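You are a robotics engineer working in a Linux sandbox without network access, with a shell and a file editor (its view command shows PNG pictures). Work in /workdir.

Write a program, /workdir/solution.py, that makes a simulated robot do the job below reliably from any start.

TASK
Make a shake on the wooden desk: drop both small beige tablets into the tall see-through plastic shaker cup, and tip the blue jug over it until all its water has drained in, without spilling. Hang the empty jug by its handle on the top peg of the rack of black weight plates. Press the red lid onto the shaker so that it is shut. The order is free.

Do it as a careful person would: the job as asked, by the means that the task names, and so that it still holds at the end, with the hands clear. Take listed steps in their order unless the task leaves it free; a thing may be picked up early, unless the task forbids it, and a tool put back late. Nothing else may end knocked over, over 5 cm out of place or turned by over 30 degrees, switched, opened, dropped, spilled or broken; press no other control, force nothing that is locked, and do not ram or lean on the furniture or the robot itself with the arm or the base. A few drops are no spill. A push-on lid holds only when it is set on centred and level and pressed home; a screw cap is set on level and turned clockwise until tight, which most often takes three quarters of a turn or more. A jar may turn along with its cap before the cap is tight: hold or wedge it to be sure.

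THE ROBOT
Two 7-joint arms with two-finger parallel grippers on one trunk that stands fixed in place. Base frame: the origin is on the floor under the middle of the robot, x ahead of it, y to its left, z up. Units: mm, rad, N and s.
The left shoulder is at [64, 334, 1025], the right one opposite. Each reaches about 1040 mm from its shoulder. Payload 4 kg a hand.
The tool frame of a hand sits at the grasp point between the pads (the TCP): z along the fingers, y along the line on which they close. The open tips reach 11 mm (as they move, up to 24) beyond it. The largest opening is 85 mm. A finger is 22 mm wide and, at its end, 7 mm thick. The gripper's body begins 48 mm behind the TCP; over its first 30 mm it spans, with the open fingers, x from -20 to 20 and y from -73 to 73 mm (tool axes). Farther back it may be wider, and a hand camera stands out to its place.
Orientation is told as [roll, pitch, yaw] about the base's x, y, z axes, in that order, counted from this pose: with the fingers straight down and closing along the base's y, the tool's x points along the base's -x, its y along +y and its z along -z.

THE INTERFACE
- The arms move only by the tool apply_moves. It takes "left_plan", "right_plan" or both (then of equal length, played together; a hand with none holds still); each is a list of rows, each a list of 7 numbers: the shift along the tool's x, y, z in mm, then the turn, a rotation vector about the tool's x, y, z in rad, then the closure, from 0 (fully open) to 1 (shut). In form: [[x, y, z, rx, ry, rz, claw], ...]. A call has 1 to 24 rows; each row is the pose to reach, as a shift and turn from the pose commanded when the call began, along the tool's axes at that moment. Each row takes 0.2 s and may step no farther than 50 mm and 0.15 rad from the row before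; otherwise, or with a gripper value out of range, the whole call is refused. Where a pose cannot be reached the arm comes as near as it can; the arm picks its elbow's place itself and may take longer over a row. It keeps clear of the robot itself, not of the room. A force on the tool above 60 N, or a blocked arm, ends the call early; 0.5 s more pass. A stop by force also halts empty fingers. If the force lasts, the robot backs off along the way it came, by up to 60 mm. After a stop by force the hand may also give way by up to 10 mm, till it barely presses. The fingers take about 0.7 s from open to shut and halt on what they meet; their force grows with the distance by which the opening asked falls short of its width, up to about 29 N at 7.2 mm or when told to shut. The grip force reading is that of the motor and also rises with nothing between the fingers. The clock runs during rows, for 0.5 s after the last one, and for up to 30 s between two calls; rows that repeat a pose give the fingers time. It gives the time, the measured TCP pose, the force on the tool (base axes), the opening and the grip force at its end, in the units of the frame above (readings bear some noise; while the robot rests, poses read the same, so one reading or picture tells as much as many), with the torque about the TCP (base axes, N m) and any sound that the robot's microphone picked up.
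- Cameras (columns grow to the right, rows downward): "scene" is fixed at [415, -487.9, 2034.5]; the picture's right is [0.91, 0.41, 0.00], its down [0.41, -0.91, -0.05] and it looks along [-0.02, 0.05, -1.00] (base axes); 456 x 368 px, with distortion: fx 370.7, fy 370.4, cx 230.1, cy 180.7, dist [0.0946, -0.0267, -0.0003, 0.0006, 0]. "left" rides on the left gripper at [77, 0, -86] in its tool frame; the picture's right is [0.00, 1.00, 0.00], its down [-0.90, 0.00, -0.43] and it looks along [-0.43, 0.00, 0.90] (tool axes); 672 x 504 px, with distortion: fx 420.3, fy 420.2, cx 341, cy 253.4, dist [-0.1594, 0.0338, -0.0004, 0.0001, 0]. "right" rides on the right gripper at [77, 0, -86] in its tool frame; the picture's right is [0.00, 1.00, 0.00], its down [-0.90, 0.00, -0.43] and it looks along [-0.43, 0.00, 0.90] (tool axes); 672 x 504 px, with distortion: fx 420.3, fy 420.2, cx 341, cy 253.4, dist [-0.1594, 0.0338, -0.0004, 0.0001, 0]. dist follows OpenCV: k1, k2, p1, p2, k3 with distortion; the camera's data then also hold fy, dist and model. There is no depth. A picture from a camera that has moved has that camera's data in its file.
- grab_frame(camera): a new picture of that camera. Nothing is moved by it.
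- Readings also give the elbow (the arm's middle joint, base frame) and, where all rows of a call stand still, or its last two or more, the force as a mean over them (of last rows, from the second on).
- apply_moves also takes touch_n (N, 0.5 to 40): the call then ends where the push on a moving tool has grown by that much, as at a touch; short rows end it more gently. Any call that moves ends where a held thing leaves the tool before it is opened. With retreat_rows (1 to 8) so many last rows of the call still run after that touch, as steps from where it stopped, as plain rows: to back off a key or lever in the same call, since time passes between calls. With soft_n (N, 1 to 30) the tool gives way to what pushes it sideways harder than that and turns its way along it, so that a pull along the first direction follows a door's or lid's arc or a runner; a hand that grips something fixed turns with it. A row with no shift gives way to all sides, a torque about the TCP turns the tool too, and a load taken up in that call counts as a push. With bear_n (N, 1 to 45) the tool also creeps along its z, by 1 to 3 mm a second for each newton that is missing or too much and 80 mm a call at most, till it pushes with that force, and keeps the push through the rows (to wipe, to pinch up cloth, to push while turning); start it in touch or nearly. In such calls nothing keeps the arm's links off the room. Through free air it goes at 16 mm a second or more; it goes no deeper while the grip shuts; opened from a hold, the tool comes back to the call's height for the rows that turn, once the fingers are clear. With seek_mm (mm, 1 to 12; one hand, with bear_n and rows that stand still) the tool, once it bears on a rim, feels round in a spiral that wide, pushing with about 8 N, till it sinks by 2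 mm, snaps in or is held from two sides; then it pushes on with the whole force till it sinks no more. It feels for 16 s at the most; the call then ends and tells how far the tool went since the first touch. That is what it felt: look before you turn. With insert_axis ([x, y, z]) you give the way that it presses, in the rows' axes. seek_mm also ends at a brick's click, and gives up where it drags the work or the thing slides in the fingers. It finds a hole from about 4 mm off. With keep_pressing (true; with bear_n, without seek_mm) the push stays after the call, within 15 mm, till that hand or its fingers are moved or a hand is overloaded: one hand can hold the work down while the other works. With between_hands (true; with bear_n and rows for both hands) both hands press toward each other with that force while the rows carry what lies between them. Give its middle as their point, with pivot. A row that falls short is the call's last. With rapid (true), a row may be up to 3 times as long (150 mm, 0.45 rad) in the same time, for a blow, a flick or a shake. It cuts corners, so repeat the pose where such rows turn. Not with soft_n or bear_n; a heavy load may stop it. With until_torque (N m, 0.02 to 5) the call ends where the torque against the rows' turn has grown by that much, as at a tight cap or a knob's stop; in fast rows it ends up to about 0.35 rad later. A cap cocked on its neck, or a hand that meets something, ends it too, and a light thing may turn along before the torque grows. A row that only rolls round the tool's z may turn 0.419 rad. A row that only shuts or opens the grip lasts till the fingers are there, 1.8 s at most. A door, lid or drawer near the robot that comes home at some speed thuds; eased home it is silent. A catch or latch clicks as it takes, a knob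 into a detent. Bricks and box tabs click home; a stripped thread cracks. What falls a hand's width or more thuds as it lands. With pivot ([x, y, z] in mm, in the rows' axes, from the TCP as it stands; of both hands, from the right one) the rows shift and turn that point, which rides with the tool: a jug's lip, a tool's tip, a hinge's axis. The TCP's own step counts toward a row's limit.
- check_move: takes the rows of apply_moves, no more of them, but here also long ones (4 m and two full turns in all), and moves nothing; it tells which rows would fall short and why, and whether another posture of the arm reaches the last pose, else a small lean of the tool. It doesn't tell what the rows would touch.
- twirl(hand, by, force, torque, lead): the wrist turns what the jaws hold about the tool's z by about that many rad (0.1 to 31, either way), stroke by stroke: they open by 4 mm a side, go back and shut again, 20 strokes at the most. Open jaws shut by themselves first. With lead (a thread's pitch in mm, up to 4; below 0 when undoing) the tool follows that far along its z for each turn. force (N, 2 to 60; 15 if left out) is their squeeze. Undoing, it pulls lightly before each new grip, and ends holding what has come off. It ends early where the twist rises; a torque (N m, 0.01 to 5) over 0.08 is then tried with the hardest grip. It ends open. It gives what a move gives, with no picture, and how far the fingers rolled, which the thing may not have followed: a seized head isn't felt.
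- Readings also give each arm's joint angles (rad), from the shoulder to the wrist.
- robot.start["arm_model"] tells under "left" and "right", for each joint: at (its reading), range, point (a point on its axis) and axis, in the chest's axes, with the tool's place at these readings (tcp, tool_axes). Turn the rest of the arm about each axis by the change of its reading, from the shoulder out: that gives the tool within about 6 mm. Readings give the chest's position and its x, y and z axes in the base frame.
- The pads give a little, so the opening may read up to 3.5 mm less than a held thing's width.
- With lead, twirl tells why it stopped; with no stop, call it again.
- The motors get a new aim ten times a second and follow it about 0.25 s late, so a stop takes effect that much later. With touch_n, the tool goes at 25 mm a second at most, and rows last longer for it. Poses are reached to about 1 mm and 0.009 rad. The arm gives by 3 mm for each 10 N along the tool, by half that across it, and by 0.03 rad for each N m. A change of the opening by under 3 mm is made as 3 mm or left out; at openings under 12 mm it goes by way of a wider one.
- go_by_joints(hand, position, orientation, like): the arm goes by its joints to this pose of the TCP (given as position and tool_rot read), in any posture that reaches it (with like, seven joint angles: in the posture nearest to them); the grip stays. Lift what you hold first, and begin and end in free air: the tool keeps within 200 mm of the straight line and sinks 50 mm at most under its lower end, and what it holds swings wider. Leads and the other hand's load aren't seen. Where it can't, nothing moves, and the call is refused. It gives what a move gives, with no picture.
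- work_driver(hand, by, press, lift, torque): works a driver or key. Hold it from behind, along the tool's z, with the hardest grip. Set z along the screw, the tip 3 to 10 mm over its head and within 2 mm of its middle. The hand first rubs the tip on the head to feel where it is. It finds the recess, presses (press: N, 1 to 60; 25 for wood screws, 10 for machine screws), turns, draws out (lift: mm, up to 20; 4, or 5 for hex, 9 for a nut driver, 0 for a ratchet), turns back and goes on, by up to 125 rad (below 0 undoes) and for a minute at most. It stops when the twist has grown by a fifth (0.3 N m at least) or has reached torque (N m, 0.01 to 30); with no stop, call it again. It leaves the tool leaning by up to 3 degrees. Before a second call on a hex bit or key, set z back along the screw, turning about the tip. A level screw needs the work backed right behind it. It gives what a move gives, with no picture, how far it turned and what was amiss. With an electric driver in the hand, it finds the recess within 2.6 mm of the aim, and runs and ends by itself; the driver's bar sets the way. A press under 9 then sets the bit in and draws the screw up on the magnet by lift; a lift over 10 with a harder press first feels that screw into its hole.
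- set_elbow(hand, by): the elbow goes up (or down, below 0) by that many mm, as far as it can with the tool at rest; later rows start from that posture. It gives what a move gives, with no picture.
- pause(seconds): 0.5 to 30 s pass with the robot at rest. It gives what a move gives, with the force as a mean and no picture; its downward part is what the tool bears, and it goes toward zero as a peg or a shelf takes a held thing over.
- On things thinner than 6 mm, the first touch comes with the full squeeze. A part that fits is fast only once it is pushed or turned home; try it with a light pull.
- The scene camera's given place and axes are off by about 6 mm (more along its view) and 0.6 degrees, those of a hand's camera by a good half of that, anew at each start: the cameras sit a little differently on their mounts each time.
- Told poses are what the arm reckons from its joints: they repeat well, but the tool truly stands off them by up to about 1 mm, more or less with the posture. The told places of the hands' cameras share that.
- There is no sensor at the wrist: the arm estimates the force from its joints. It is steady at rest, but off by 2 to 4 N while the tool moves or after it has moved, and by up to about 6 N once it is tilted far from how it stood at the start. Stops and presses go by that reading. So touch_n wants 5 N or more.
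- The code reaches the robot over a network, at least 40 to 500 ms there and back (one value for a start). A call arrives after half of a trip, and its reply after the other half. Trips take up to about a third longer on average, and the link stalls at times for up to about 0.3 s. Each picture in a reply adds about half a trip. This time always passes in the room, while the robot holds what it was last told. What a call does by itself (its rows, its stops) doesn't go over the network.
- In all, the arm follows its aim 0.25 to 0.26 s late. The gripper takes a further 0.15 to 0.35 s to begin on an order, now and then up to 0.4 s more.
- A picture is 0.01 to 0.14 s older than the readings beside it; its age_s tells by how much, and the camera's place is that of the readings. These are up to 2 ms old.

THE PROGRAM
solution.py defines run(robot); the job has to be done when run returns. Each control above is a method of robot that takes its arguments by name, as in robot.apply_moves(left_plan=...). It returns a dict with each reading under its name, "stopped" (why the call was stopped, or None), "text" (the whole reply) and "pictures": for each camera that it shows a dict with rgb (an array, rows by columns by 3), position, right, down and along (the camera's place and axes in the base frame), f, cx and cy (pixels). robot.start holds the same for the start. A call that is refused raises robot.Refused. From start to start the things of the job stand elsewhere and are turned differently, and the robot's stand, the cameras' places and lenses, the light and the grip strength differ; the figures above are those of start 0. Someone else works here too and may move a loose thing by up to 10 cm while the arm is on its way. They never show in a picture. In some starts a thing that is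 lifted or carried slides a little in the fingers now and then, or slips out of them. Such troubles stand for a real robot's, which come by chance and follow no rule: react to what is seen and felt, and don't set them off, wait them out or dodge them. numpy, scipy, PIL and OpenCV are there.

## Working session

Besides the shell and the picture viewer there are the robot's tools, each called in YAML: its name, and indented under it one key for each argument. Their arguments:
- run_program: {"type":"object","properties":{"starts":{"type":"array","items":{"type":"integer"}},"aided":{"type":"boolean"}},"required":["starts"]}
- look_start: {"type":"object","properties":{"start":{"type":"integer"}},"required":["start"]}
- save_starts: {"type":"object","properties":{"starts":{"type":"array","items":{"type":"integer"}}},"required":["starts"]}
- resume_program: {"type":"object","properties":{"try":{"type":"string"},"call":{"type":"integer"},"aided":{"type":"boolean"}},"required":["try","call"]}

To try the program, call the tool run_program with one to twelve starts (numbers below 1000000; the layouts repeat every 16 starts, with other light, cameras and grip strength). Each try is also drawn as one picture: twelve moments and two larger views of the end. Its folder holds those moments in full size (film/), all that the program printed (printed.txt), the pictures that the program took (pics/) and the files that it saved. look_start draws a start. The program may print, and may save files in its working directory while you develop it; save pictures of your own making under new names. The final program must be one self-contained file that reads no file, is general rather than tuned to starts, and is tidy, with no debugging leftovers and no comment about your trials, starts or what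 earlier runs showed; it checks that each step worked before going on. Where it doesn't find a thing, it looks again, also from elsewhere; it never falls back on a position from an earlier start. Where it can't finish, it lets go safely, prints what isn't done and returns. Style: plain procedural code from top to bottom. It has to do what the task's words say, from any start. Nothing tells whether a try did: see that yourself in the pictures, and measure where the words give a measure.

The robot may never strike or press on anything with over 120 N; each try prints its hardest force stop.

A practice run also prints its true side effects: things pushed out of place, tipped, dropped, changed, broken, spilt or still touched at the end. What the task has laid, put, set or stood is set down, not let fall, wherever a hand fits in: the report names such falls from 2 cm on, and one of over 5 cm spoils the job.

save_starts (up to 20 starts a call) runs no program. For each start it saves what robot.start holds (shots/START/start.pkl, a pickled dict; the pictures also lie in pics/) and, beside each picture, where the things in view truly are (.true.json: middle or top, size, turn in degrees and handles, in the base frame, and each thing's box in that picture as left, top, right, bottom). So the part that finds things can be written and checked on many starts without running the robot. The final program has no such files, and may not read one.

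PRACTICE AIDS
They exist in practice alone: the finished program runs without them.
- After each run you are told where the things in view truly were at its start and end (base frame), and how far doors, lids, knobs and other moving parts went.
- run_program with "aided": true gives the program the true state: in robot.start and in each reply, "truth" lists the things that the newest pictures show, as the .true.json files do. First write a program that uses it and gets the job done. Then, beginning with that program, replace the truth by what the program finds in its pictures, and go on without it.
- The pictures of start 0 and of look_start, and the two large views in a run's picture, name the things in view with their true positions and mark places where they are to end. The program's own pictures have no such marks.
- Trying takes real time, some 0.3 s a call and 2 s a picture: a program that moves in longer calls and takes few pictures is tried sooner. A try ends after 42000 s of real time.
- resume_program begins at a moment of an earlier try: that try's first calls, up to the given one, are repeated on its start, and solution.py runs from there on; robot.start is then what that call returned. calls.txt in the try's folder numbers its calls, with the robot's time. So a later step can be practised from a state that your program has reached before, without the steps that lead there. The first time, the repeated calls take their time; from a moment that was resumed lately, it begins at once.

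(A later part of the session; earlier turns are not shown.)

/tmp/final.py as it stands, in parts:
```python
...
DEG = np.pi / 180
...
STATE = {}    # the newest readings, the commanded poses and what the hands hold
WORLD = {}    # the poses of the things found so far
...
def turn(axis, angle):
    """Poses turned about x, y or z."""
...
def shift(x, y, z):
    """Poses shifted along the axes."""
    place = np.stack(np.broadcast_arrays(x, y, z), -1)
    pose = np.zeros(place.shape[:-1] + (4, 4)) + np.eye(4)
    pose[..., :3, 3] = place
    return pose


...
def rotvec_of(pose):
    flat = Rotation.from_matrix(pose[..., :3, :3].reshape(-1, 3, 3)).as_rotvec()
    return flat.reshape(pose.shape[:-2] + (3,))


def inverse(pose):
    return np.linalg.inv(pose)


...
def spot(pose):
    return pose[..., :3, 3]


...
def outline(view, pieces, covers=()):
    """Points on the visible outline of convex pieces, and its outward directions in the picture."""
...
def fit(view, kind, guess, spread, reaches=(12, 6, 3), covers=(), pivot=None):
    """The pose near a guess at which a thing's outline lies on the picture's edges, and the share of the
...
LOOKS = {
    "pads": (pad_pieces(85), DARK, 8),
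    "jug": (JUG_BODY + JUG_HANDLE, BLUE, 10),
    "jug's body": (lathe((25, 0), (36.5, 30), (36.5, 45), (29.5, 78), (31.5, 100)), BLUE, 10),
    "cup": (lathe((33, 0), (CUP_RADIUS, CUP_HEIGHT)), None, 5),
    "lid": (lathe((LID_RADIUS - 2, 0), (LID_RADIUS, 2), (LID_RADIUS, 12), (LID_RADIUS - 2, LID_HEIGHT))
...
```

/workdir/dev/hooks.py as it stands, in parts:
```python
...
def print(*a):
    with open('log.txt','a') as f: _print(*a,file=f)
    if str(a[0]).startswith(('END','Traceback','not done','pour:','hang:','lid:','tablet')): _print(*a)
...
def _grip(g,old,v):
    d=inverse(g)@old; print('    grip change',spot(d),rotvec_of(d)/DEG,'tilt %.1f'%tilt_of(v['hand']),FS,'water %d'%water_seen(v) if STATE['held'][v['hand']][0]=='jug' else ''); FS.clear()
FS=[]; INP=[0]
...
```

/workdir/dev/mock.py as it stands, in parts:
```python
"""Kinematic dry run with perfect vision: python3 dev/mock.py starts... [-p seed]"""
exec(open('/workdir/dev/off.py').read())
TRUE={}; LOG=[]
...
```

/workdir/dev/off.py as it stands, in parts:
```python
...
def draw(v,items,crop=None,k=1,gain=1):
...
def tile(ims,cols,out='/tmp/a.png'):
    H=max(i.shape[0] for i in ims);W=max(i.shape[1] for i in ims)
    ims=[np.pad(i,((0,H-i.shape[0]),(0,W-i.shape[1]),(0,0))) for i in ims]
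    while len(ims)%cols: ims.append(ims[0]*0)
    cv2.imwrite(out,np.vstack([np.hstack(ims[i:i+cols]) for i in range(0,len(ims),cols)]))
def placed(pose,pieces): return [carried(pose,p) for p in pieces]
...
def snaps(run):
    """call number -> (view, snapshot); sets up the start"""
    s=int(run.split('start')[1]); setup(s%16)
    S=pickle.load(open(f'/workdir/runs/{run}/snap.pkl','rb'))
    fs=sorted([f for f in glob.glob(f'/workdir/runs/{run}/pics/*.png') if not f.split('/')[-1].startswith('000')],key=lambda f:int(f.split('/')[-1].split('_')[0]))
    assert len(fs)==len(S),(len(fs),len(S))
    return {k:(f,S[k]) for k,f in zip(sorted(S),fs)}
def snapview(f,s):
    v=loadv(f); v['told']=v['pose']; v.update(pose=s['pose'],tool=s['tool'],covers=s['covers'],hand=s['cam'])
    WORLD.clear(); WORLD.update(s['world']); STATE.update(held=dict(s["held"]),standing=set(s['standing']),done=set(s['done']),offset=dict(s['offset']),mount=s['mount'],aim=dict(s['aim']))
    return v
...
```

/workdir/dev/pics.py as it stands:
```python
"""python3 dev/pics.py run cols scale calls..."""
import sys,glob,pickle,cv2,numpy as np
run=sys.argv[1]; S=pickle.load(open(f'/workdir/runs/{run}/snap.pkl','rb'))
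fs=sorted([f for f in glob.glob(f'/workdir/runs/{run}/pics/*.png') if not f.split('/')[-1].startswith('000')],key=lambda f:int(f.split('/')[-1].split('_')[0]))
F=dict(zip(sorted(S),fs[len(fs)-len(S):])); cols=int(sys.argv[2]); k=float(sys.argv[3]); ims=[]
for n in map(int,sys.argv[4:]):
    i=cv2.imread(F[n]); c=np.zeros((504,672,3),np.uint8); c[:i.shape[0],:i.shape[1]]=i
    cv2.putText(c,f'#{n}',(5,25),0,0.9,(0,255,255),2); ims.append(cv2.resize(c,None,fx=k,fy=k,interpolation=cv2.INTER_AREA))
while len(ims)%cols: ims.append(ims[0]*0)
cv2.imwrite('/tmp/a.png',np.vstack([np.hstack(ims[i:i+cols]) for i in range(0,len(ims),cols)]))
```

```bash
cd /workdir && cat dev/src/f_see.py | sed -n 1,260p; cat dev/off.py
```

```text
# ---------------------------------------------------------------- pictures

def view_of(picture):
    """A picture freed of its lens's distortion (NaN where it shows nothing), with its camera."""
    lens = np.array([[picture["f"], 0, picture["cx"]], [0, picture.get("fy", picture["f"]), picture["cy"]], [0, 0, 1]])
    plain = lens + [[0, 0, 50], [0, 0, 40], [0, 0, 0]]
    rows, columns = picture["rgb"].shape[:2]
    maps = cv2.initUndistortRectifyMap(lens, np.array(picture.get("dist", np.zeros(5)), float), None, plain,
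                                       (columns + 100, rows + 80), cv2.CV_32FC1)
    pose = np.eye(4)
    pose[:3] = np.transpose([picture[key] for key in ("right", "down", "along", "position")])
    rgb = cv2.remap(picture["rgb"].astype(np.float32), *maps, cv2.INTER_CUBIC, borderValue=(np.nan,) * 3)
    return {"rgb": rgb, "lens": plain, "pose": pose, "covers": []}


def pixels(view, points):
    local = (np.asarray(points, float) - spot(view["pose"])) @ view["pose"][:3, :3] @ view["lens"].T
    return np.clip(local[..., :2] / np.maximum(local[..., 2:], 1e-3), -9999, 9999)


def sample(image, places):
    places = places.astype(np.float32)
    return cv2.remap(image, places[..., 0], places[..., 1], cv2.INTER_LINEAR, borderValue=(np.nan,) * 4)


def painted(view, pieces):
    """A mask of convex pieces."""
    mask = np.zeros(view["rgb"].shape[:2], np.uint8)
    for piece in pieces:
        cv2.fillConvexPoly(mask, cv2.convexHull((16 * pixels(view, piece)).astype(np.int32)), 1, shift=4)
    return mask


def flattened(view, frame, xs, ys):
    """The picture as it lies on a frame's x-y plane, without what the hand covers."""
    points = np.stack(np.meshgrid(xs, ys), -1) @ frame[:3, :2].T + spot(frame)
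    return sample(np.where(painted(view, view["covers"])[..., None], np.float32(np.nan), view["rgb"]),
                  pixels(view, points))


def slopes(image, blur):
    smooth = cv2.GaussianBlur(image, (2 * int(2 * blur) + 1,) * 2, blur)
    return [np.nan_to_num(g) for g in np.gradient(smooth, axis=(1, 0))]


def outline(view, pieces, covers=()):
    """Points on the visible outline of convex pieces, and its outward directions in the picture."""
    points, outward = [], []
    for piece in pieces:
        flat = pixels(view, piece)
        hull = cv2.convexHull(flat.astype(np.float32), returnPoints=False)[:, 0]
        first, last = hull, np.roll(hull, -1)
        along = flat[last] - flat[first]
        counts = np.clip(np.linalg.norm(along, axis=1) / 4, 1, 60).astype(int)
        edge = np.repeat(np.arange(len(hull)), counts)
        share = (np.arange(len(edge)) - (np.cumsum(counts) - counts)[edge] + 0.5) / counts[edge]
        points.append(piece[first][edge] + share[:, None] * (piece[last] - piece[first])[edge])
        outward.append(unit(along[edge, ::-1] * [1, -1]))
    points, outward = np.vstack(points), np.vstack(outward)
    flat = pixels(view, points)[:, None]
    own = sample(painted(view, pieces).astype(np.float32), flat + 1.2 * outward[:, None])[:, 0]
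    hidden = sample(painted(view, [*covers, *view["covers"]]) + 0 * view["rgb"][..., 0], flat)[:, 0]
    seen = (own < 0.5) & (hidden < 0.5)
    return points[seen], outward[seen]


def edges_near(view, points, outward, colour, reach):
    """The strongest edge across the outline at each point: its pixel and its strength. With a colour,
    only edges count where that colour falls off outward."""
    steps = np.arange(-reach - 1, reach + 1.1, 0.5)
    flat = pixels(view, points)
    lines = sample(view["rgb"], flat[:, None] + steps[:, None] * outward[:, None])
    fall = np.nan_to_num(lines[:, :-4] - lines[:, 4:])
    strength = np.linalg.norm(fall, axis=-1) if colour is None else fall @ np.float32(colour)
    best = np.argmax(strength[:, 1:-1] * (1 - 0.4 * (steps[3:-3] / reach) ** 2), 1) + 1
    before, peak, after = (strength[np.arange(len(best)), best + k] for k in (-1, 0, 1))
    finer = np.clip((after - before) / np.maximum(4 * (2 * peak - before - after), 1e-3), -0.25, 0.25)
    return flat + (steps[best + 2] + finer)[:, None] * outward, np.where(peak >= np.maximum(before, after), peak, 0)


def fit(view, kind, guess, spread, reaches=(12, 6, 3), covers=(), pivot=None):
    """The pose near a guess at which a thing's outline lies on the picture's edges, and the share of the
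    outline that does. The spread tells how far each of the six freedoms may plausibly be off (mm and
    degrees), in the thing's own axes or in those of a pivot."""
    pieces, colour, least = LOOKS[kind]
    spread = np.array(spread, float)
    pivot = guess if pivot is None else pivot
    free, pose, from_pivot = np.zeros(6), guess, inverse(pivot) @ guess

    def moved(free):
        return pivot @ pose_of(free[:3] * spread[:3], free[3:] * spread[3:] * DEG) @ from_pivot

    def misses(free):
        return ((pixels(view, carried(moved(free), own)) - found) * outward).sum(1)[strength > least]

    for reach in reaches:
        points, outward = outline(view, placed(pose, pieces), covers)
        if len(points) < 20:
            return guess, 0.0
        own = carried(inverse(pose), points)
        found, strength = edges_near(view, points, outward, colour, reach)
        for _ in range(6):
            miss = misses(free)
            slope = np.stack([(misses(free + step) - miss) * 1000 for step in np.eye(6) / 1000], 1)
            weighted = slope.T * 0.2 / (1 + (3 * miss / reach) ** 2) ** 2
            free = free - np.linalg.solve(weighted @ slope + np.eye(6), weighted @ miss + free)
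        pose = moved(free)
    return pose, (np.abs(misses(free)) < 1.5).sum() / len(points)


# ---------------------------------------------------------------- how the things look

def circle(radius, z, count=48):
    angle = np.arange(count) * 2 * np.pi / count
    return np.stack([radius * np.cos(angle), radius * np.sin(angle), z + 0 * angle], 1)


def joined(sections):
    """Convex pieces between each cross-section and the next."""
    return [np.vstack(pair) for pair in zip(sections, sections[1:])]


def placed(pose, pieces):
    return [carried(pose, piece) for piece in pieces]


def lathe(*profile):
    return joined([circle(radius, z) for radius, z in profile])


def box(xs, ys, zs):
    return np.stack(grid(xs, ys, zs), 1).astype(float)


def on_peg(radius, near, far, z=0.0):
    """A disc round one of the rack's pegs."""
    return [carried(shift(0, 0, z) @ turn("y", np.pi / 2), piece) for piece in lathe((radius, near), (radius, far))]


def jug_pieces():
    """Rings (radius, height, the spout's bulge) for the body, and an oval tube for the handle."""
    rings = [(24.7, 0, 0), (27.6, 3, 0), (30.5, 11, 0), (33.4, 20, 0), (36.3, 30, 0), (37.1, 38, 0), (36.4, 46, 0),
             (33.1, 60, 0), (30.9, 70, 0), (29.4, 78, 0.4), (30, 85, 2.4), (31.1, 92, 4.5), (31.3, 98.6, 7.5),
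             (31.1, 100.1, 7.5)]
    bulge = np.exp(-(np.linspace(-180, 174, 60) / 19.6) ** 2)
    body = [circle(radius + spout * bulge, z, 60) for radius, z, spout in rings]
    out, side, _ = circle(1, 0, 16).T
    handle = [np.stack([x + 4.1 * dz * out, 6.4 * side, z - 4.1 * dx * out], 1)
              for (x, z), (dx, dz) in zip(HANDLE_PATH, unit(np.gradient(HANDLE_PATH, axis=0)))]
    return joined(body), joined(handle)


def pad_pieces(opening):
    corner = circle(3.6, 0, 24)[:7, :2] + [7.05, fingertip(opening) - 3.6]
    face = np.vstack([corner, [10.65, fingertip(opening) - 37]])
    return [np.array([(i * x, side * (opening / 2 + y), z) for x, z in face for i in (-1, 1) for y in (0, 6)])
            for side in (-1, 1)]


def link_pieces(opening):
    """What carries the pads."""
    y, end = opening / 2, fingertip(opening)
    knuckle = box((-20, 20), (y - 3, y + 28), [end - 44])
    pieces = [np.vstack([box((-9, 12), (y + 5, y + 16), [end - 10]), box((-9, 14), (y + 5, y + 24), [end - 44])]),
              np.vstack([knuckle, box((-20, 20), (15, 75), [-62])])]
    return [piece * [1, side, 1] for piece in pieces for side in (-1, 1)]


JUG_BODY, JUG_HANDLE = jug_pieces()
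PLATES = on_peg(PLATE_RADIUS, 115, 121, -3) + on_peg(PLATE_RADIUS, 139, 145, -3)
PEG = on_peg(PEG_RADIUS, -3, PEG_FREE)
POST = [box((150, 200), (-25, 25), (-1100, 130))]
LOWER_RACK = (on_peg(80, 98, 150, -222) + on_peg(100, 64, 150, -480) + on_peg(115, 52, 150, -760)
              + [box((-30, 260), (-200, 200), (-1119, -1100))])
DARK, BLUE, RED = (-0.33, -0.33, -0.33), (-1, -0.2, 0.9), (1, -1, 0)
# For each kind: its convex pieces, the colour that marks it, and the least step that counts as an edge.
LOOKS = {
    "pads": (pad_pieces(85), DARK, 8),
    "jug": (JUG_BODY + JUG_HANDLE, BLUE, 10),
    "jug's body": (lathe((25, 0), (36.5, 30), (36.5, 45), (29.5, 78), (31.5, 100)), BLUE, 10),
    "cup": (lathe((33, 0), (CUP_RADIUS, CUP_HEIGHT)), None, 5),
    "lid": (lathe((LID_RADIUS - 2, 0), (LID_RADIUS, 2), (LID_RADIUS, 12), (LID_RADIUS - 2, LID_HEIGHT))
            + lathe((KNOB_RADIUS, LID_HEIGHT), (KNOB_RADIUS, KNOB_TOP)), RED, 15),
    "tablet": (lathe((TABLET_RADIUS, 0), (TABLET_RADIUS, TABLET_HEIGHT)), None, 8),
    "plates": (PLATES, DARK, 6),
    "peg": (PEG, None, 10),
}


# ---------------------------------------------------------------- finding things

def camera_offset(view):
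    """How a hand's camera sits off its told place: the open pads show it, in a view given in the tool's
    frame. Returns how well they fit, and the correction."""
    trials, found = np.stack(grid(*[np.arange(-11, 11.1)] * 3), 1), []
    points, outward = outline(view, LOOKS["pads"][0], link_pieces(85))
    places, light = pixels(view, points + trials[:, None]), np.log(np.abs(view["rgb"].mean(-1)) + 25)
    contrast = sample(light, places + 2 * outward) - sample(light, places - 2 * outward)
    scores = np.nansum(np.clip(contrast, -0.4, 0.4), 1)
    for _ in range(3):
        guess = shift(*trials[np.argmax(scores)])
        scores[np.linalg.norm(trials - spot(guess), axis=1) < 3] = -np.inf
        pose, share = fit(view, "pads", guess, (3, 3, 3, 0.4, 0.4, 0.4), (4, 3, 2), placed(guess, link_pieces(85)),
                          view["pose"])
        found.append((share, inverse(pose)))
    return max(found, key=lambda pair: pair[0])


def find_desk(views):
    """The desk's frame, from the two straight edges at which the colour of its wood ends."""
    axis = np.arange(-1300, 1300, 4.0)
    places, falls = [], []
    for view in views:
        rgb = flattened(view, shift(0, 0, DESK_HEIGHT), axis, axis)
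        wood = np.clip((rgb[..., 1] - rgb[..., 2]) / (rgb[..., 1] + 60), 0, 0.3) ** 2
        fall = -np.stack(slopes(wood, 1.5), -1)
        edge = np.linalg.norm(fall, axis=-1) > 0.0015
        place, camera = np.stack(np.meshgrid(axis, axis), -1)[edge], spot(view["pose"])
        lower_edge = ((camera[:2] - place) * fall[edge]).sum(1, keepdims=True) > 0
        places.append(place + lower_edge * (place - camera[:2]) * DESK_THICKNESS / (camera[2] - DESK_HEIGHT))
        falls.append(fall[edge])
    places, falls = np.vstack(places), np.vstack(falls)

    def longest(angle, allowed):
        outward = np.array([np.cos(angle), np.sin(angle)])
        some = allowed(places @ outward) & (unit(falls) @ outward > 0.94)
        offsets, weights = places[some] @ outward, np.minimum(falls[some] @ outward, 0.006)
        votes = np.convolve(np.histogram(offsets, 2000, (-2000, 2000), weights=weights)[0], np.hanning(11), "same")
        return votes.max(), 2.0 * np.argmax(votes) - 1999, angle

    front = max(longest(angle, lambda offset: offset < -200) for angle in np.arange(0, 360, 1.0) * DEG)
    front = max(longest(angle, lambda offset: offset < -200) for angle in front[2] + np.arange(-1, 1, 0.1) * DEG)
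    outward = np.array([np.cos(front[2]), np.sin(front[2])])
    inside = front[1] - places @ outward
    on_front = (np.abs(inside) < 5) & (falls @ outward > 0.003)
    last = np.percentile(places[on_front] @ [outward[1], -outward[0]], 97)
    end = longest(front[2] - np.pi / 2, lambda offset: (inside > 0) & (inside < 170) & (offset > last - 20))
    return turn("z", end[2]) @ shift(end[1] if end[0] > 0.08 else last, front[1], DESK_HEIGHT)


def find_rack(views):
    """Where along the wall the black rack stands out most from what is round it."""
    x, y = grid(np.arange(-305, -220, 20), np.arange(150, 1000, 12))
    poses = WORLD["desk"] @ shift(x, y, PEG_HEIGHT - DESK_HEIGHT)
    scores = np.zeros(len(poses))
    for view in views:
        dark = np.clip(1.4 - view["rgb"].mean(-1) / 60, 0, 1)
        dark[painted(view, view["covers"]) > 0] = np.nan
        for i, pose in enumerate(poses):
            points, outward = outline(view, placed(pose, PLATES + POST + LOWER_RACK))
            if len(points):
                across = pixels(view, points)[:, None] + np.array([-6, -3, 3, 6])[:, None] * outward[:, None]
                scores[i] += np.nansum(sample(dark, across) @ [1, 1, -1, -1]) / (len(points) + 100)
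    return poses[np.argmax(scores)]


def tints(rgb):
    """Where a picture is strongly red, green and blue."""
    r, g, b = np.moveaxis(cv2.GaussianBlur(np.nan_to_num(rgb), (3, 3), 0) + 10, -1, 0)
    return r > 1.7 * g, g > 1.15 * r, (b > 1.25 * r) & (b > 1.15 * g)
import pickle,json,sys,time,glob
for f in sorted(glob.glob('/workdir/dev/src/*.py')): exec(compile(open(f).read(),f,'exec'))
np.set_printoptions(precision=2,suppress=True,linewidth=180)
def world_from(things):
    W={}
    peg=[x for x in things if 'peg' in x['name']][0]
    F=shift(*peg['top'])@turn('z',(peg['yaw']+90)*DEG)
    W['desk']=F@shift(190,-518,-352); W['rack']=F@shift(-75,0,-12.5)
    W['lid']=W['desk']@shift(-557,-221,0);W['tablets']=[]
    for t in things:
        if t['name']=='shaker cup': W['cup']=shift(*t['centre'][:2],780)
        if t['name']=='milk jug': W['jug']=shift(*t['centre'][:2],780)@turn('z',t['yaw']*DEG)@shift(-18.5,0,0)
        if t['name']=='whey tablet': W['tablets'].append(shift(*t['centre'][:2],780))
    return W
def setup(s):
    d=pickle.load(open(f'/workdir/shots/{s}/start.pkl','rb'));learn_arms(d)
    STATE['reading']=d; WORLD.clear(); WORLD.update(world_from(json.load(open(f'/workdir/shots/{s}/pics/000_scene.true.json'))['things']))
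    return d
def loadv(f):
    c=json.load(open(f[:-4]+'.json')); c['rgb']=cv2.imread(f)[...,::-1].copy(); return view_of(c)
CAM=np.eye(4); CAM[:3,:3]=np.transpose([[0,1,0],[-0.9,0,-0.43],[-0.43,0,0.9]]); CAM[:3,3]=[77,0,-86]
def draw(v,items,crop=None,k=1,gain=1):
    im=np.clip(np.nan_to_num(v['rgb'])*gain,0,255)[...,::-1].astype(np.uint8)
    x0,y0,x1,y1=crop or (0,0,im.shape[1],im.shape[0])
    M=np.array([[k,0,-k*x0],[0,k,-k*y0]],float)
    im=cv2.warpAffine(im,M,(int((x1-x0)*k),int((y1-y0)*k)),flags=cv2.INTER_CUBIC)
    for pts,col in items:
        for p in (pixels(v,pts) if len(pts) else []):
            u,w=int(round((p[0]-x0)*k)),int(round((p[1]-y0)*k))
            if 0<=u<im.shape[1] and 0<=w<im.shape[0]: im[w:w+2,u:u+2]=col
    return im
def tile(ims,cols,out='/tmp/a.png'):
    H=max(i.shape[0] for i in ims);W=max(i.shape[1] for i in ims)
    ims=[np.pad(i,((0,H-i.shape[0]),(0,W-i.shape[1]),(0,0))) for i in ims]
    while len(ims)%cols: ims.append(ims[0]*0)
    cv2.imwrite(out,np.vstack([np.hstack(ims[i:i+cols]) for i in range(0,len(ims),cols)]))
def placed(pose,pieces): return [carried(pose,p) for p in pieces]
MOUNT={}
for _h in HANDS:
    _d=setup(0); MOUNT[_h]=inverse(tool_now(_h))@view_of(_d['pictures'][_h])['pose']
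def runviews(run,h,opens=None,cal=None):
    V={}
    for f in sorted(glob.glob(f'/workdir/runs/{run}/pics/*_{h}.png')):
        v=loadv(f); v['told']=v['pose']; v['tool']=v['pose']@inverse(MOUNT[h]); V[int(f.split('/')[-1].split('_')[0])]=v
    off,share=camera_offset([V[k] for k in (cal or V)]); print('offset',off,share)
    for k,v in V.items():
        v['pose']=v['tool']@shift(*off)@inverse(v['tool'])@v['told']
        o=(opens or {}).get(k,85); v['covers']=placed(v['tool'],pad_pieces(o)+link_pieces(o))
    return V
def pic(f):
    c=json.load(open(f[:-4]+'.json')); c['rgb']=cv2.imread(f)[...,::-1].copy(); return c
def allviews(run,things=None):
    """all pictures of a run, calibrated, in order; WORLD from truth"""
    s=int(run.split('start')[1]); d=setup(s%16); V={}
    STATE.update(offset={h:(0.35,np.eye(4)) for h in HANDS},brightest={h:0. for h in HANDS},mount=MOUNT,held={})
    for h in HANDS:
        STATE['reading']={h+'_opening':85}
        for f in sorted(glob.glob(f'/workdir/runs/{run}/pics/*_{h}.png')): V[int(f.split('/')[-1].split('_')[0]),h]=taken(h,pic(f))
    return dict(sorted((k,corrected(v)) for k,v in V.items()))
SURVEY=[f'007_start{s}' for s in (16,18,20,21,22,25,27,28)]
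def snaps(run):
    """call number -> (view, snapshot); sets up the start"""
    s=int(run.split('start')[1]); setup(s%16)
    S=pickle.load(open(f'/workdir/runs/{run}/snap.pkl','rb'))
    fs=sorted([f for f in glob.glob(f'/workdir/runs/{run}/pics/*.png') if not f.split('/')[-1].startswith('000')],key=lambda f:int(f.split('/')[-1].split('_')[0]))
    assert len(fs)==len(S),(len(fs),len(S))
    return {k:(f,S[k]) for k,f in zip(sorted(S),fs)}
def snapview(f,s):
    v=loadv(f); v['told']=v['pose']; v.update(pose=s['pose'],tool=s['tool'],covers=s['covers'],hand=s['cam'])
    WORLD.clear(); WORLD.update(s['world']); STATE.update(held=dict(s["held"]),standing=set(s['standing']),done=set(s['done']),offset=dict(s['offset']),mount=s['mount'],aim=dict(s['aim']))
    return v
def replay(run):
    """yields call number, recalibrated view, snapshot"""
    S=snaps(run); s0=next(iter(S.values()))[1]; mount=s0['mount']
    keep=dict(offset={h:(0.35,np.eye(4)) for h in HANDS},brightest={h:0. for h in HANDS},mount=mount)
    def pic(f):
        c=json.load(open(f[:-4]+'.json')); c['rgb']=cv2.imread(f)[...,::-1].copy(); return c
    for h in HANDS:
        STATE.update(keep); STATE['reading']={h+'_opening':85}; taken(h,pic(f'/workdir/runs/{run}/pics/000_{h}.png'))
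    for k,(f,s) in S.items():
        old=snapview(f,s); STATE.update(keep); STATE['reading']={s['cam']+'_opening':s['opening']}
        yield k,taken(s['cam'],pic(f)),s,old
```

View /workdir/runs/028_start123/film/09_125s.png

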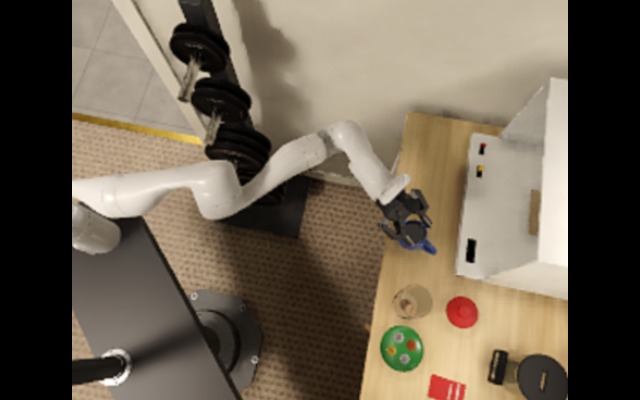

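```bash
cd /workdir && cat > /tmp/t.py <<'E'
exec(open('/workdir/dev/off.py').read())
S=snaps('028_start123'); ims=[]
for k in (64,67,69,71,77):
    f,s=S[k]; v=snapview(f,s); name,grip=STATE['held']['left']; tool=v['tool']
    best=(None,0)
    for dx in (-40,-20,0):
      for dz in (0,15,30):
        for sw in (-20,0,20):
            guess=tool@turn('y',sw*DEG)@shift(dx,0,dz)@inverse(grip)
            p,sh=fit(v,'jug',guess,(5,0.7,5,1.5,12,6),(40,25,12,6,3,3),pivot=tool)
            if sh>best[1]: best=(p,sh)
    p,sh=best; g=inverse(p)@tool
    print(k,'share %.2f'%sh,'tcp in jug',spot(g),'was',spot(grip),'jug in desk',spot(inverse(WORLD['desk'])@p),'tilt %.1f'%(np.arccos(p[2,2])/DEG),'change(tool)',spot(inverse(g)@grip),rotvec_of(inverse(g)@grip)/DEG)
    ims.append(draw(v,[(outline(v,placed(p,LOOKS['jug'][0]))[0],(0,255,255))],(150,200,650,584),1))
tile(ims,3)
E
python3 /tmp/t.py
```

```text
64 share 0.61 tcp in jug [ 2.2   0.28 76.87] was [ 2.4   0.38 76.72] jug in desk [-375.88  -62.69   34.35] tilt 0.7 change(tool) [-0.02 -0.04  0.27] [-0.09  0.37  0.23]
67 share 0.48 tcp in jug [  3.39   1.98 117.99] was [ 2.29  0.39 76.68] jug in desk [-397.67  -62.29   -0.7 ] tilt 3.2 change(tool) [-35.54  -0.02  21.16] [0.37 2.73 1.99]
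69 share 0.59 tcp in jug [ 11.4   -0.43 117.17] was [ 2.29  0.39 76.68] jug in desk [-386.63  -11.08  137.16] tilt 20.1 change(tool) [-32.79   1.44  25.42] [  5.86  19.55 -10.63]
71 share 0.56 tcp in jug [  4.5    1.13 118.89] was [ 2.29  0.39 76.68] jug in desk [-349.24  -73.26  132.11] tilt 5.2 change(tool) [-35.8    0.66  22.49] [ 0.28  5.12 -0.85]
77 share 0.51 tcp in jug [  4.57   0.94 119.08] was [ 2.29  0.39 76.68] jug in desk [-377.25  -46.63  195.65] tilt 5.5 change(tool) [-35.88   0.75  22.7 ] [ 0.54  5.3  -1.44]
```

View /tmp/a.png

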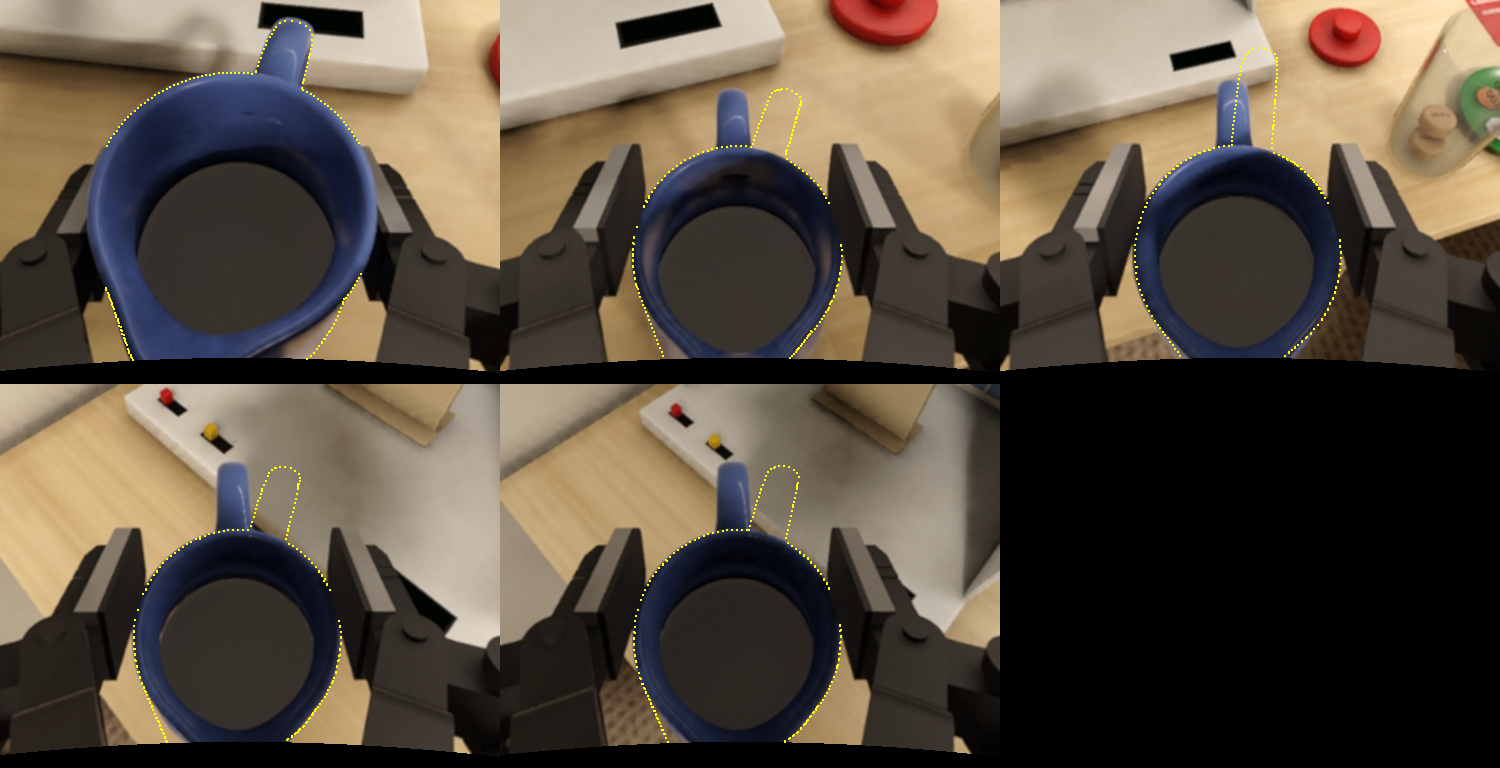

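```bash
cd /workdir && python3 dev/pics.py 028_start119 3 0.66 13 16 18 29 32 34 38 45 47; sed -n 120,260p runs/028_start119/log.txt | cut -c1-220 | grep -v "look left\|begin\|withdraw" | head -120
```

```text
      fit tablet 0.46 [-1.9  0.7 -0.4] [0. 0. 0.]
#85 186.7 apply l rows8 touch desk[-55.2 -23.5  25.3] op50.3/0.1 F[ 0.5 -0.2  0.9] slack0.57  
      fit tablet 0.44 [-1.8  0.7 -0.4] [0. 0. 0.]
#87 188.9 apply l rows2  desk[-55.3 -23.6  25.9] op27.4/0.0 F[ 0.6 -0.3  0.6] slack0.57  
#88 190.5 apply l rows2  desk[-55.3 -23.6  25.9] op50.3/0.1 F[ 0.5 -0.4  0.6] slack0.57  
#89 193.7 apply l rows12  desk[-82.5  23.3  91.7] op50.3/0.0 F[ 0.9 -0.3 -0.3] slack0.93  
    seen: tablet 1 [-53.6 -28.9]  moved3.1   scores [0.46, 0.0, 0.0]
#91 198.7 apply l rows15  desk[-111.5   72.9  260.5] op50.3/0.1 F[-0.6  0.2 -1.2] slack1.00  
tablet 1: the tablet 1 could not be gripped
===== recover [] t=199
#92 202.1 apply l rows13  desk[-125.5   98.7  394.5] op50.3/0.1 F[-0.6  0.3 -1.1] slack0.74  
===== drop_tablet ['tablet 1'] t=202
  -- take ['tablet 1'] t=202
#94 207.3 apply l rows2  desk[-93.8  19.3  91.4] op85.1/0.0 F[ 0.2  0.3 -0.9] slack0.94  
    seen: tablet 1 [-51.4 -31.1]  moved3.2   scores [0.58, 0.0, 0.0]
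#96 210.7 apply l rows4  desk[-91.5  17.6  91.3] op50.3/0.0 F[ 0.3 -0.4  0. ] slack0.93  
#97 214.0 apply l rows10 touch desk[-70.5  -7.6  52.9] op50.3/0.1 F[-0.6  0.5 -0.3] slack0.73  
      fit tablet 0.60 [-0.3  0.3 -0.3] [0. 0. 0.]
#99 217.1 apply l rows8 touch desk[-55.8 -24.4  25.5] op50.3/0.1 F[ 0.2  0.2 -0.5] slack0.56  
      fit tablet 0.52 [-2.5  0.6 -0.4] [0. 0. 0.]
#101 219.3 apply l rows2  desk[-56.1 -24.6  25.8] op27.8/0.1 F[ 0.2  0.1 -0.3] slack0.56  
#102 221.0 apply l rows2  desk[-56.1 -24.6  25.8] op50.3/0.0 F[ 0.3  0.1 -0.4] slack0.56  
#103 224.3 apply l rows12  desk[-91.3  16.4  91.2] op50.3/0.0 F[ 0.7 -0.2 -0.5] slack0.92  
    seen: tablet 1 [-51.5 -28.9]  moved2.2   scores [0.62, 0.0, 0.0]
#105 229.5 apply l rows13  desk[-110.3   39.1  224.6] op50.3/0.0 F[-0.3  0.8 -0.2] slack0.91  
#107 234.0 apply l rows2  desk[-95.4  23.9  85.2] op85.1/0.0 F[-0.4 -0.5 -0.8] slack1.09  
    seen: tablet 1 [-52.6 -27.7]  moved1.7   scores [0.52, 0.0, 0.0]
#109 237.4 apply l rows4  desk[-96.6  25.3  84.7] op50.3/0.1 F[0.3 0.1 0.1] slack1.10  
#110 240.6 apply l rows10 touch desk[-73.8  -2.2  50. ] op50.3/0.1 F[1.  0.7 0.7] slack0.92  
      fit tablet 0.60 [ 1.3 -0.8  0.1] [ 0.  0. -0.]
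#112 244.4 apply l rows8 touch desk[-58.5 -21.9  25.9] op50.3/0.1 F[ 0.1  0.  -0.9] slack0.76  
      fit tablet 0.40 [ 1.6 -0.9  0. ] [ 0.  0. -0.]
#114 246.5 apply l rows2  desk[-58.2 -21.7  25.7] op27.8/0.2 F[ 0.   0.1 -0.8] slack0.76  
#115 248.2 apply l rows2  desk[-58.4 -21.7  25.7] op50.3/0.0 F[-0.1  0.3 -1. ] slack0.76  
#116 251.5 apply l rows12  desk[-97.5  24.6  85.8] op50.3/0.0 F[ 0.7  0.  -1. ] slack1.10  
    seen: tablet 1 [-54.6 -28.8]  moved2.3   scores [0.51, 0.0, 0.0]
#118 255.8 apply l rows12  desk[-137.9   73.7  199.6] op50.3/0.0 F[ 0.7 -0.7 -0.5] slack1.20  
#120 259.9 apply l rows2  desk[-94.2  18.9  91.4] op85.1/0.1 F[-0.2 -0.5  0.2] slack0.94  
    seen: tablet 1 [-51.5 -28.9]  moved3.1   scores [0.59, 0.0, 0.0]
#122 263.2 apply l rows4  desk[-91.8  18.6  91.3] op50.3/0.0 F[-0.1  0.3 -0.1] slack0.93  
#123 266.4 apply l rows10 touch desk[-71.   -5.3  52.6] op50.3/0.0 F[ 0.1  0.3 -1.3] slack0.75  
      fit tablet 0.60 [-2.4 -1.  -0.6] [ 0.  0. -0.]
#125 269.6 apply l rows8 touch desk[-56.3 -23.2  26.7] op50.3/0.1 F[-0.2  0.3 -0.3] slack0.57  
      fit tablet 0.48 [0.6 0.3 0.1] [0. 0. 0.]
#127 271.8 apply l rows2  desk[-56.4 -23.1  26.5] op27.8/0.9 F[-0.1  0.2  0. ] slack0.57  
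#128 275.2 apply l rows9  desk[-91.6  18.6  90.9] op27.8/0.3 F[ 1.9  0.6 -0.9] slack0.93  
tablet 1: it slipped out of the fingers
===== recover [] t=275
#129 276.8 apply l rows2  desk[-91.7  18.6  90.8] op50.3/0.0 F[ 1.8  0.7 -0.7] slack0.93  heard: thud
#130 280.7 apply l rows15  desk[-128.6   63.6  260.1] op50.3/0.1 F[ 0.4  0.8 -0.2] slack1.00  
===== drop_tablet ['tablet 1'] t=281
  -- take ['tablet 1'] t=281
#132 285.5 apply l rows2  desk[-432.6  -20.   297.8] op85.1/0.2 F[-0.5 -0.2 -1. ] slack0.50  
    seen: cup [-507.   -99.9]  moved0.0 | jug [-282.1  -95.4]  moved0.7 | lid [-558.3 -219.8]  moved1.7 | tablet 2 [-422.5 -114.7]  moved5.4   scores [0.97, 0.77, 0.73]
    seen: cup [-507.   -99.9]  moved0.0 | jug [-281.9  -95. ]  moved0.5 | lid [-557.7 -218.8]  moved1.2 | tablet 2 [-419.  -111.1]  moved5.0   scores [0.97, 0.81, 0.8]
    seen: cup [-504.9  -99.8]  moved2.0 | jug [-281.3  -94.9]  moved0.6 | lid [-556.1 -217.5]  moved2.0 | tablet 2 [-418.9 -109.9]  moved1.2   scores [1.11, 0.69, 0.64]
    seen: cup [-505.1 -101. ]  moved1.2 | lid [-557.1 -219.3]  moved2.0   scores [1.45, 0.0, 0.89]
    seen: jug [-282.2  -95.2]  moved0.9 | lid [-560.2 -220.3]  moved3.2 | tablet 2 [-421.2 -111.4]  moved2.8   scores [0.93, 0.78, 0.85]
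    seen: cup [-505.1 -101. ]  moved0.0 | jug [-281.3  -95.3]  moved0.9 | lid [-557.6 -218.8]  moved3.0 | tablet 2 [-421.3 -113.5]  moved2.1   scores [0.97, 0.68, 0.7]
#150 look right 0.85 [0.7 0.5 2.1] 
    seen: cup [-504.9 -101.7]  moved0.7 | jug [-282.2  -98.1]  moved2.9 | tablet 2 [-422.7 -116. ]  moved2.8   scores [1.03, 0.88, 0.0]
tablet 1: cannot find: tablet 1
===== recover [] t=328
#151 332.3 apply r rows9  desk[-462.6 -149.4  353.4] op85.1/0.0 F[ 2.2 -2.8  0. ] slack0.66  
===== drop_tablet ['tablet 1'] t=332
  -- take ['tablet 1'] t=332
#153 look right 0.85 [0.7 0.5 2.1] 
    seen: cup [-507.1 -103.4]  moved2.8 | jug [-281.4  -98.6]  moved0.9 | lid [-557.8 -224.7]  moved5.9 | tablet 2 [-416.7 -112. ]  moved7.2   scores [1.04, 0.83, 0.87]
#155 look right 0.85 [0.7 0.5 2.1] 
    seen: jug [-282.6  -98.1]  moved1.3 | tablet 2 [-424.9 -117.3]  moved9.7   scores [0.5, 0.84, 0.0]
#158 look right 0.88 [0.7 0.4 2.2] 
    seen: cup [-506.8 -103.7]  moved0.4 | jug [-282.   -98.6]  moved0.7 | lid [-559. -224.]  moved1.4 | tablet 2 [-421.4 -116. ]  moved3.7   scores [1.67, 0.81, 0.8]
#160 look right 0.88 [0.7 0.4 2.2] 
    seen: cup [-506.5 -101.9]  moved1.8 | lid [-558.9 -223.4]  moved0.6   scores [1.16, 0.0, 0.9]
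    seen: jug [-282.1  -95.1]  moved3.5   scores [0.67, 0.88, 0.0]
    seen: cup [-506.5 -101.9]  moved0.0 | jug [-280.7  -95.3]  moved1.4 | lid [-556.4 -218.3]  moved5.8 | tablet 2 [-421.2 -113.7]  moved2.3   scores [0.97, 0.75, 0.67]
    seen: cup [-504.  -100.1]  moved3.1 | jug [-281.5  -95. ]  moved0.8 | lid [-556.2 -217.8]  moved0.5 | tablet 2 [-419.5 -109.9]  moved4.1   scores [0.99, 0.66, 0.62]
tablet 1: cannot find: tablet 1
===== recover [] t=379
#171 384.1 apply l rows15  desk[-212.8  152.9  394.4] op85.1/0.0 F[-1.3 -1.4 -1.4] slack0.94  
===== drop_tablet ['tablet 1'] t=384
  -- take ['tablet 1'] t=384
    seen: cup [-504.  -100.1]  moved0.0 | jug [-281.6  -94.9]  moved0.2 | lid [-557.5 -219. ]  moved1.7 | tablet 2 [-421.2 -111.6]  moved2.4   scores [0.97, 0.7, 0.9]
    seen: jug [-281.6  -94.6]  moved0.2 | tablet 2 [-419.9 -111.2]  moved1.3   scores [0.54, 0.86, 0.0]
    seen: cup [-506.3 -101.1]  moved2.6 | jug [-281.1  -94.9]  moved0.5 | lid [-556.6 -218.8]  moved0.9 | tablet 2 [-419.8 -110.8]  moved0.5   scores [1.17, 0.66, 0.62]
    seen: cup [-504.2 -100.5]  moved2.2 | lid [-557.6 -220.2]  moved1.7 | tablet 2 [-422.5 -112.9]  moved3.5   scores [1.05, 0.0, 0.86]
```

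View /tmp/a.png

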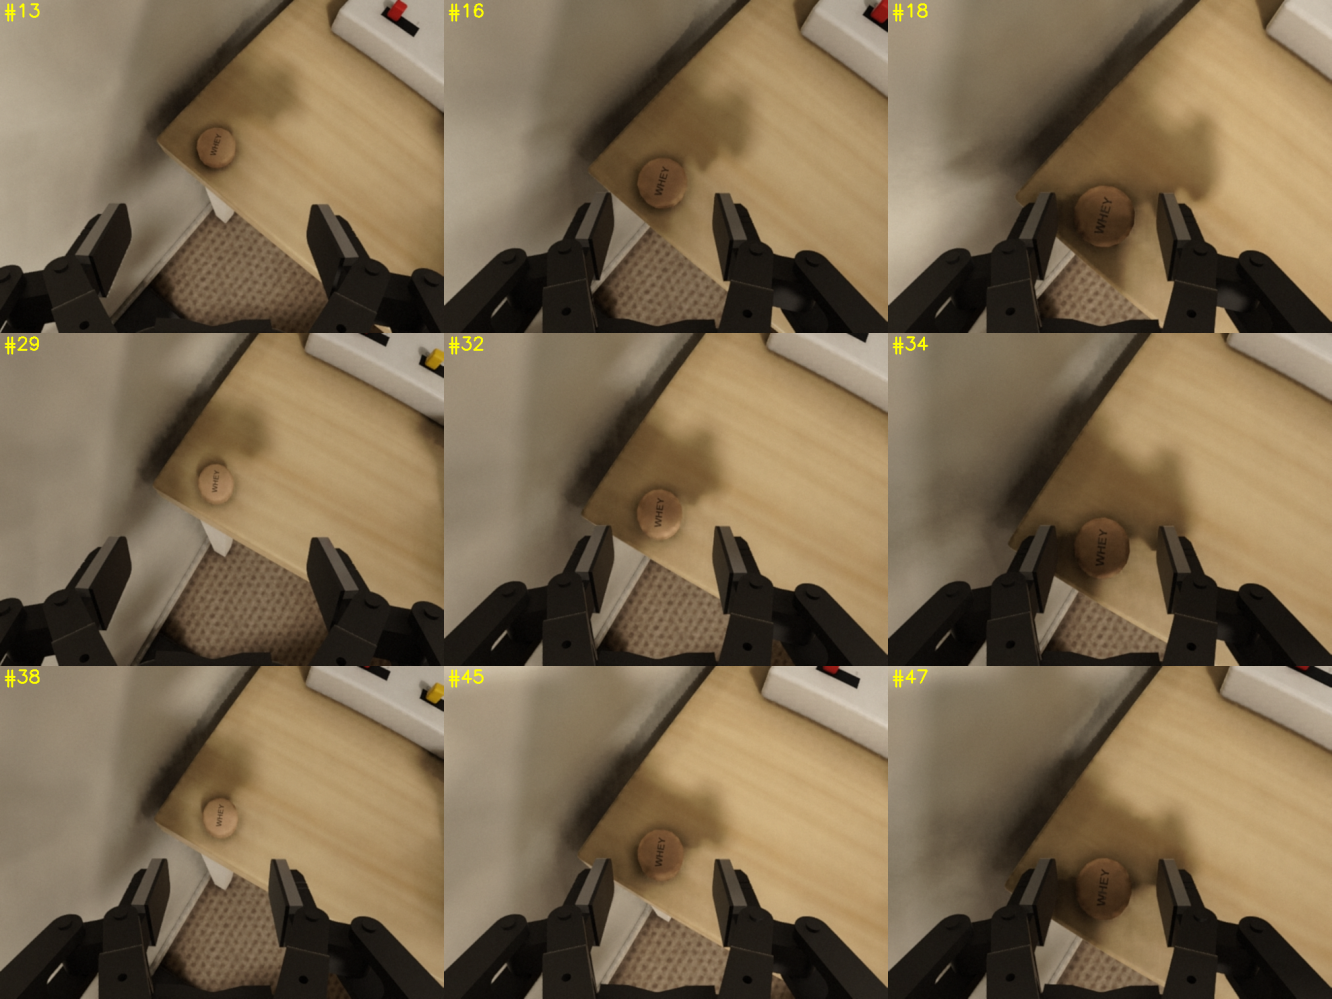

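```bash
cd /workdir && for f in runs/02[2-8]*/log.txt; do echo -n "$(echo $f | cut -d/ -f2) "; grep -E "apply . rows2 .*op2[0-9]\.[0-9]/" $f | sed -E 's/.*op([0-9.]+\/[0-9.]+).*slack[0-9.]+ ?(.{0,12}).*/\1\2/' | tr '\n' ' ' | cut -c1-150; echo; done; grep -n "19 \|20 \|18 " runs/028_start119/calls.txt | head -5; ls runs/ | head -80 | tr '\n' ' '
```

```text
023_start66 28.9/2.6  28.9/2.6  

023_start69 28.8/3.0  28.8/3.1  

023_start70 28.8/3.1  28.8/3.2  

023_start71 29.1/4.0  28.8/3.1  

023_start74 28.8/4.7  28.8/4.4  

023_start75 29.2/3.7  29.2/3.7  

023_start76 28.8/4.0  28.8/4.4  

023_start77 29.2/4.0  27.2/0.0  28.8/3.4  

023_start78 29.1/4.1  28.8/5.0  

023_start79 28.9/3.6  28.9/3.7  

025_start84 28.8/5.0  29.1/3.8  

025_start85 29.3/3.8  28.9/3.1  

025_start86 28.8/6.1  28.8/4.2  

025_start87 28.7/4.2  28.7/4.0  

025_start91 28.8/4.5  28.8/3.7  

025_start92 29.2/2.3  28.8/2.5  

025_start93 28.8/5.0  28.8/3.5  

025_start94 28.8/2.6  28.8/3.7  

026_start101 29.1/3.7  28.8/3.5  

026_start102 28.8/4.9  28.8/3.1  

026_start103 28.8/4.7  28.8/2.5  

026_start107 28.9/4.8  28.9/4.8  

026_start108 29.2/4.1  29.2/4.5  

026_start110 28.8/3.3  28.8/5.0  

026_start96 29.2/3.7  28.7/4.0  

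026_start97 28.8/2.8  28.8/2.9  

026_start98 28.8/3.0  28.8/3.3  

026_start99 28.8/4.9  29.3/4.2  

027_start102 
028_start112 28.8/4.8  28.8/3.6  

028_start113 28.8/4.2  29.3/5.0  

028_start116 28.8/5.4  29.2/4.5  

028_start117 28.8/4.0  28.8/3.2  

028_start118 29.2/3.1  29.2/3.7  

028_start119 25.5/27.3stopped in r 27.4/0.0  27.4/0.1  27.4/0.1  27.4/0.1  27.4/0.0  27.8/0.1  27.8/0.2  27.8/0.9  28.1/0.0stopped in r 27.8/2.2  

028_start121 28.8/4.6  28.8/3.6  

028_start122 29.2/3.3  

028_start123 29.3/3.9  28.8/3.2  

028_start124 28.8/4.6  28.8/3.9  

18:18 47.9 s grab_frame
19:19 50.8 s apply_moves
20:20 53.5 s apply_moves
118:118 255.8 s apply_moves
119:119 258.2 s go_by_joints
002_start1 003_start8 004_start12 005_start12 006_start3 007_start16 007_start18 007_start20 007_start21 007_start22 007_start25 007_start27 007_start28 008_start0 008_start13 009_start13 010_start0 011_start0 013_start2 014_start13 014_start2 015_start37 015_start38 015_start39 015_start43 016_start39 017_start39 018_start39 019_start2 020_start2 021_start2 022_start48 022_start49 022_start51 022_start52 022_start56 022_start57 023_start66 023_start69 023_start70 023_start71 023_start74 023_start75 023_start76 023_start77 023_start78 023_start79 024_start69 025_start84 025_start85 025_start86 025_start87 025_start91 025_start92 025_start93 025_start94 026_start101 026_start102 026_start103 026_start107 026_start108 026_start110 026_start96 026_start97 026_start98 026_start99 027_start102 028_start112 028_start113 028_start116 028_start117 028_start118 028_start119 028_start121 028_start122 028_start123 028_start124 
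```

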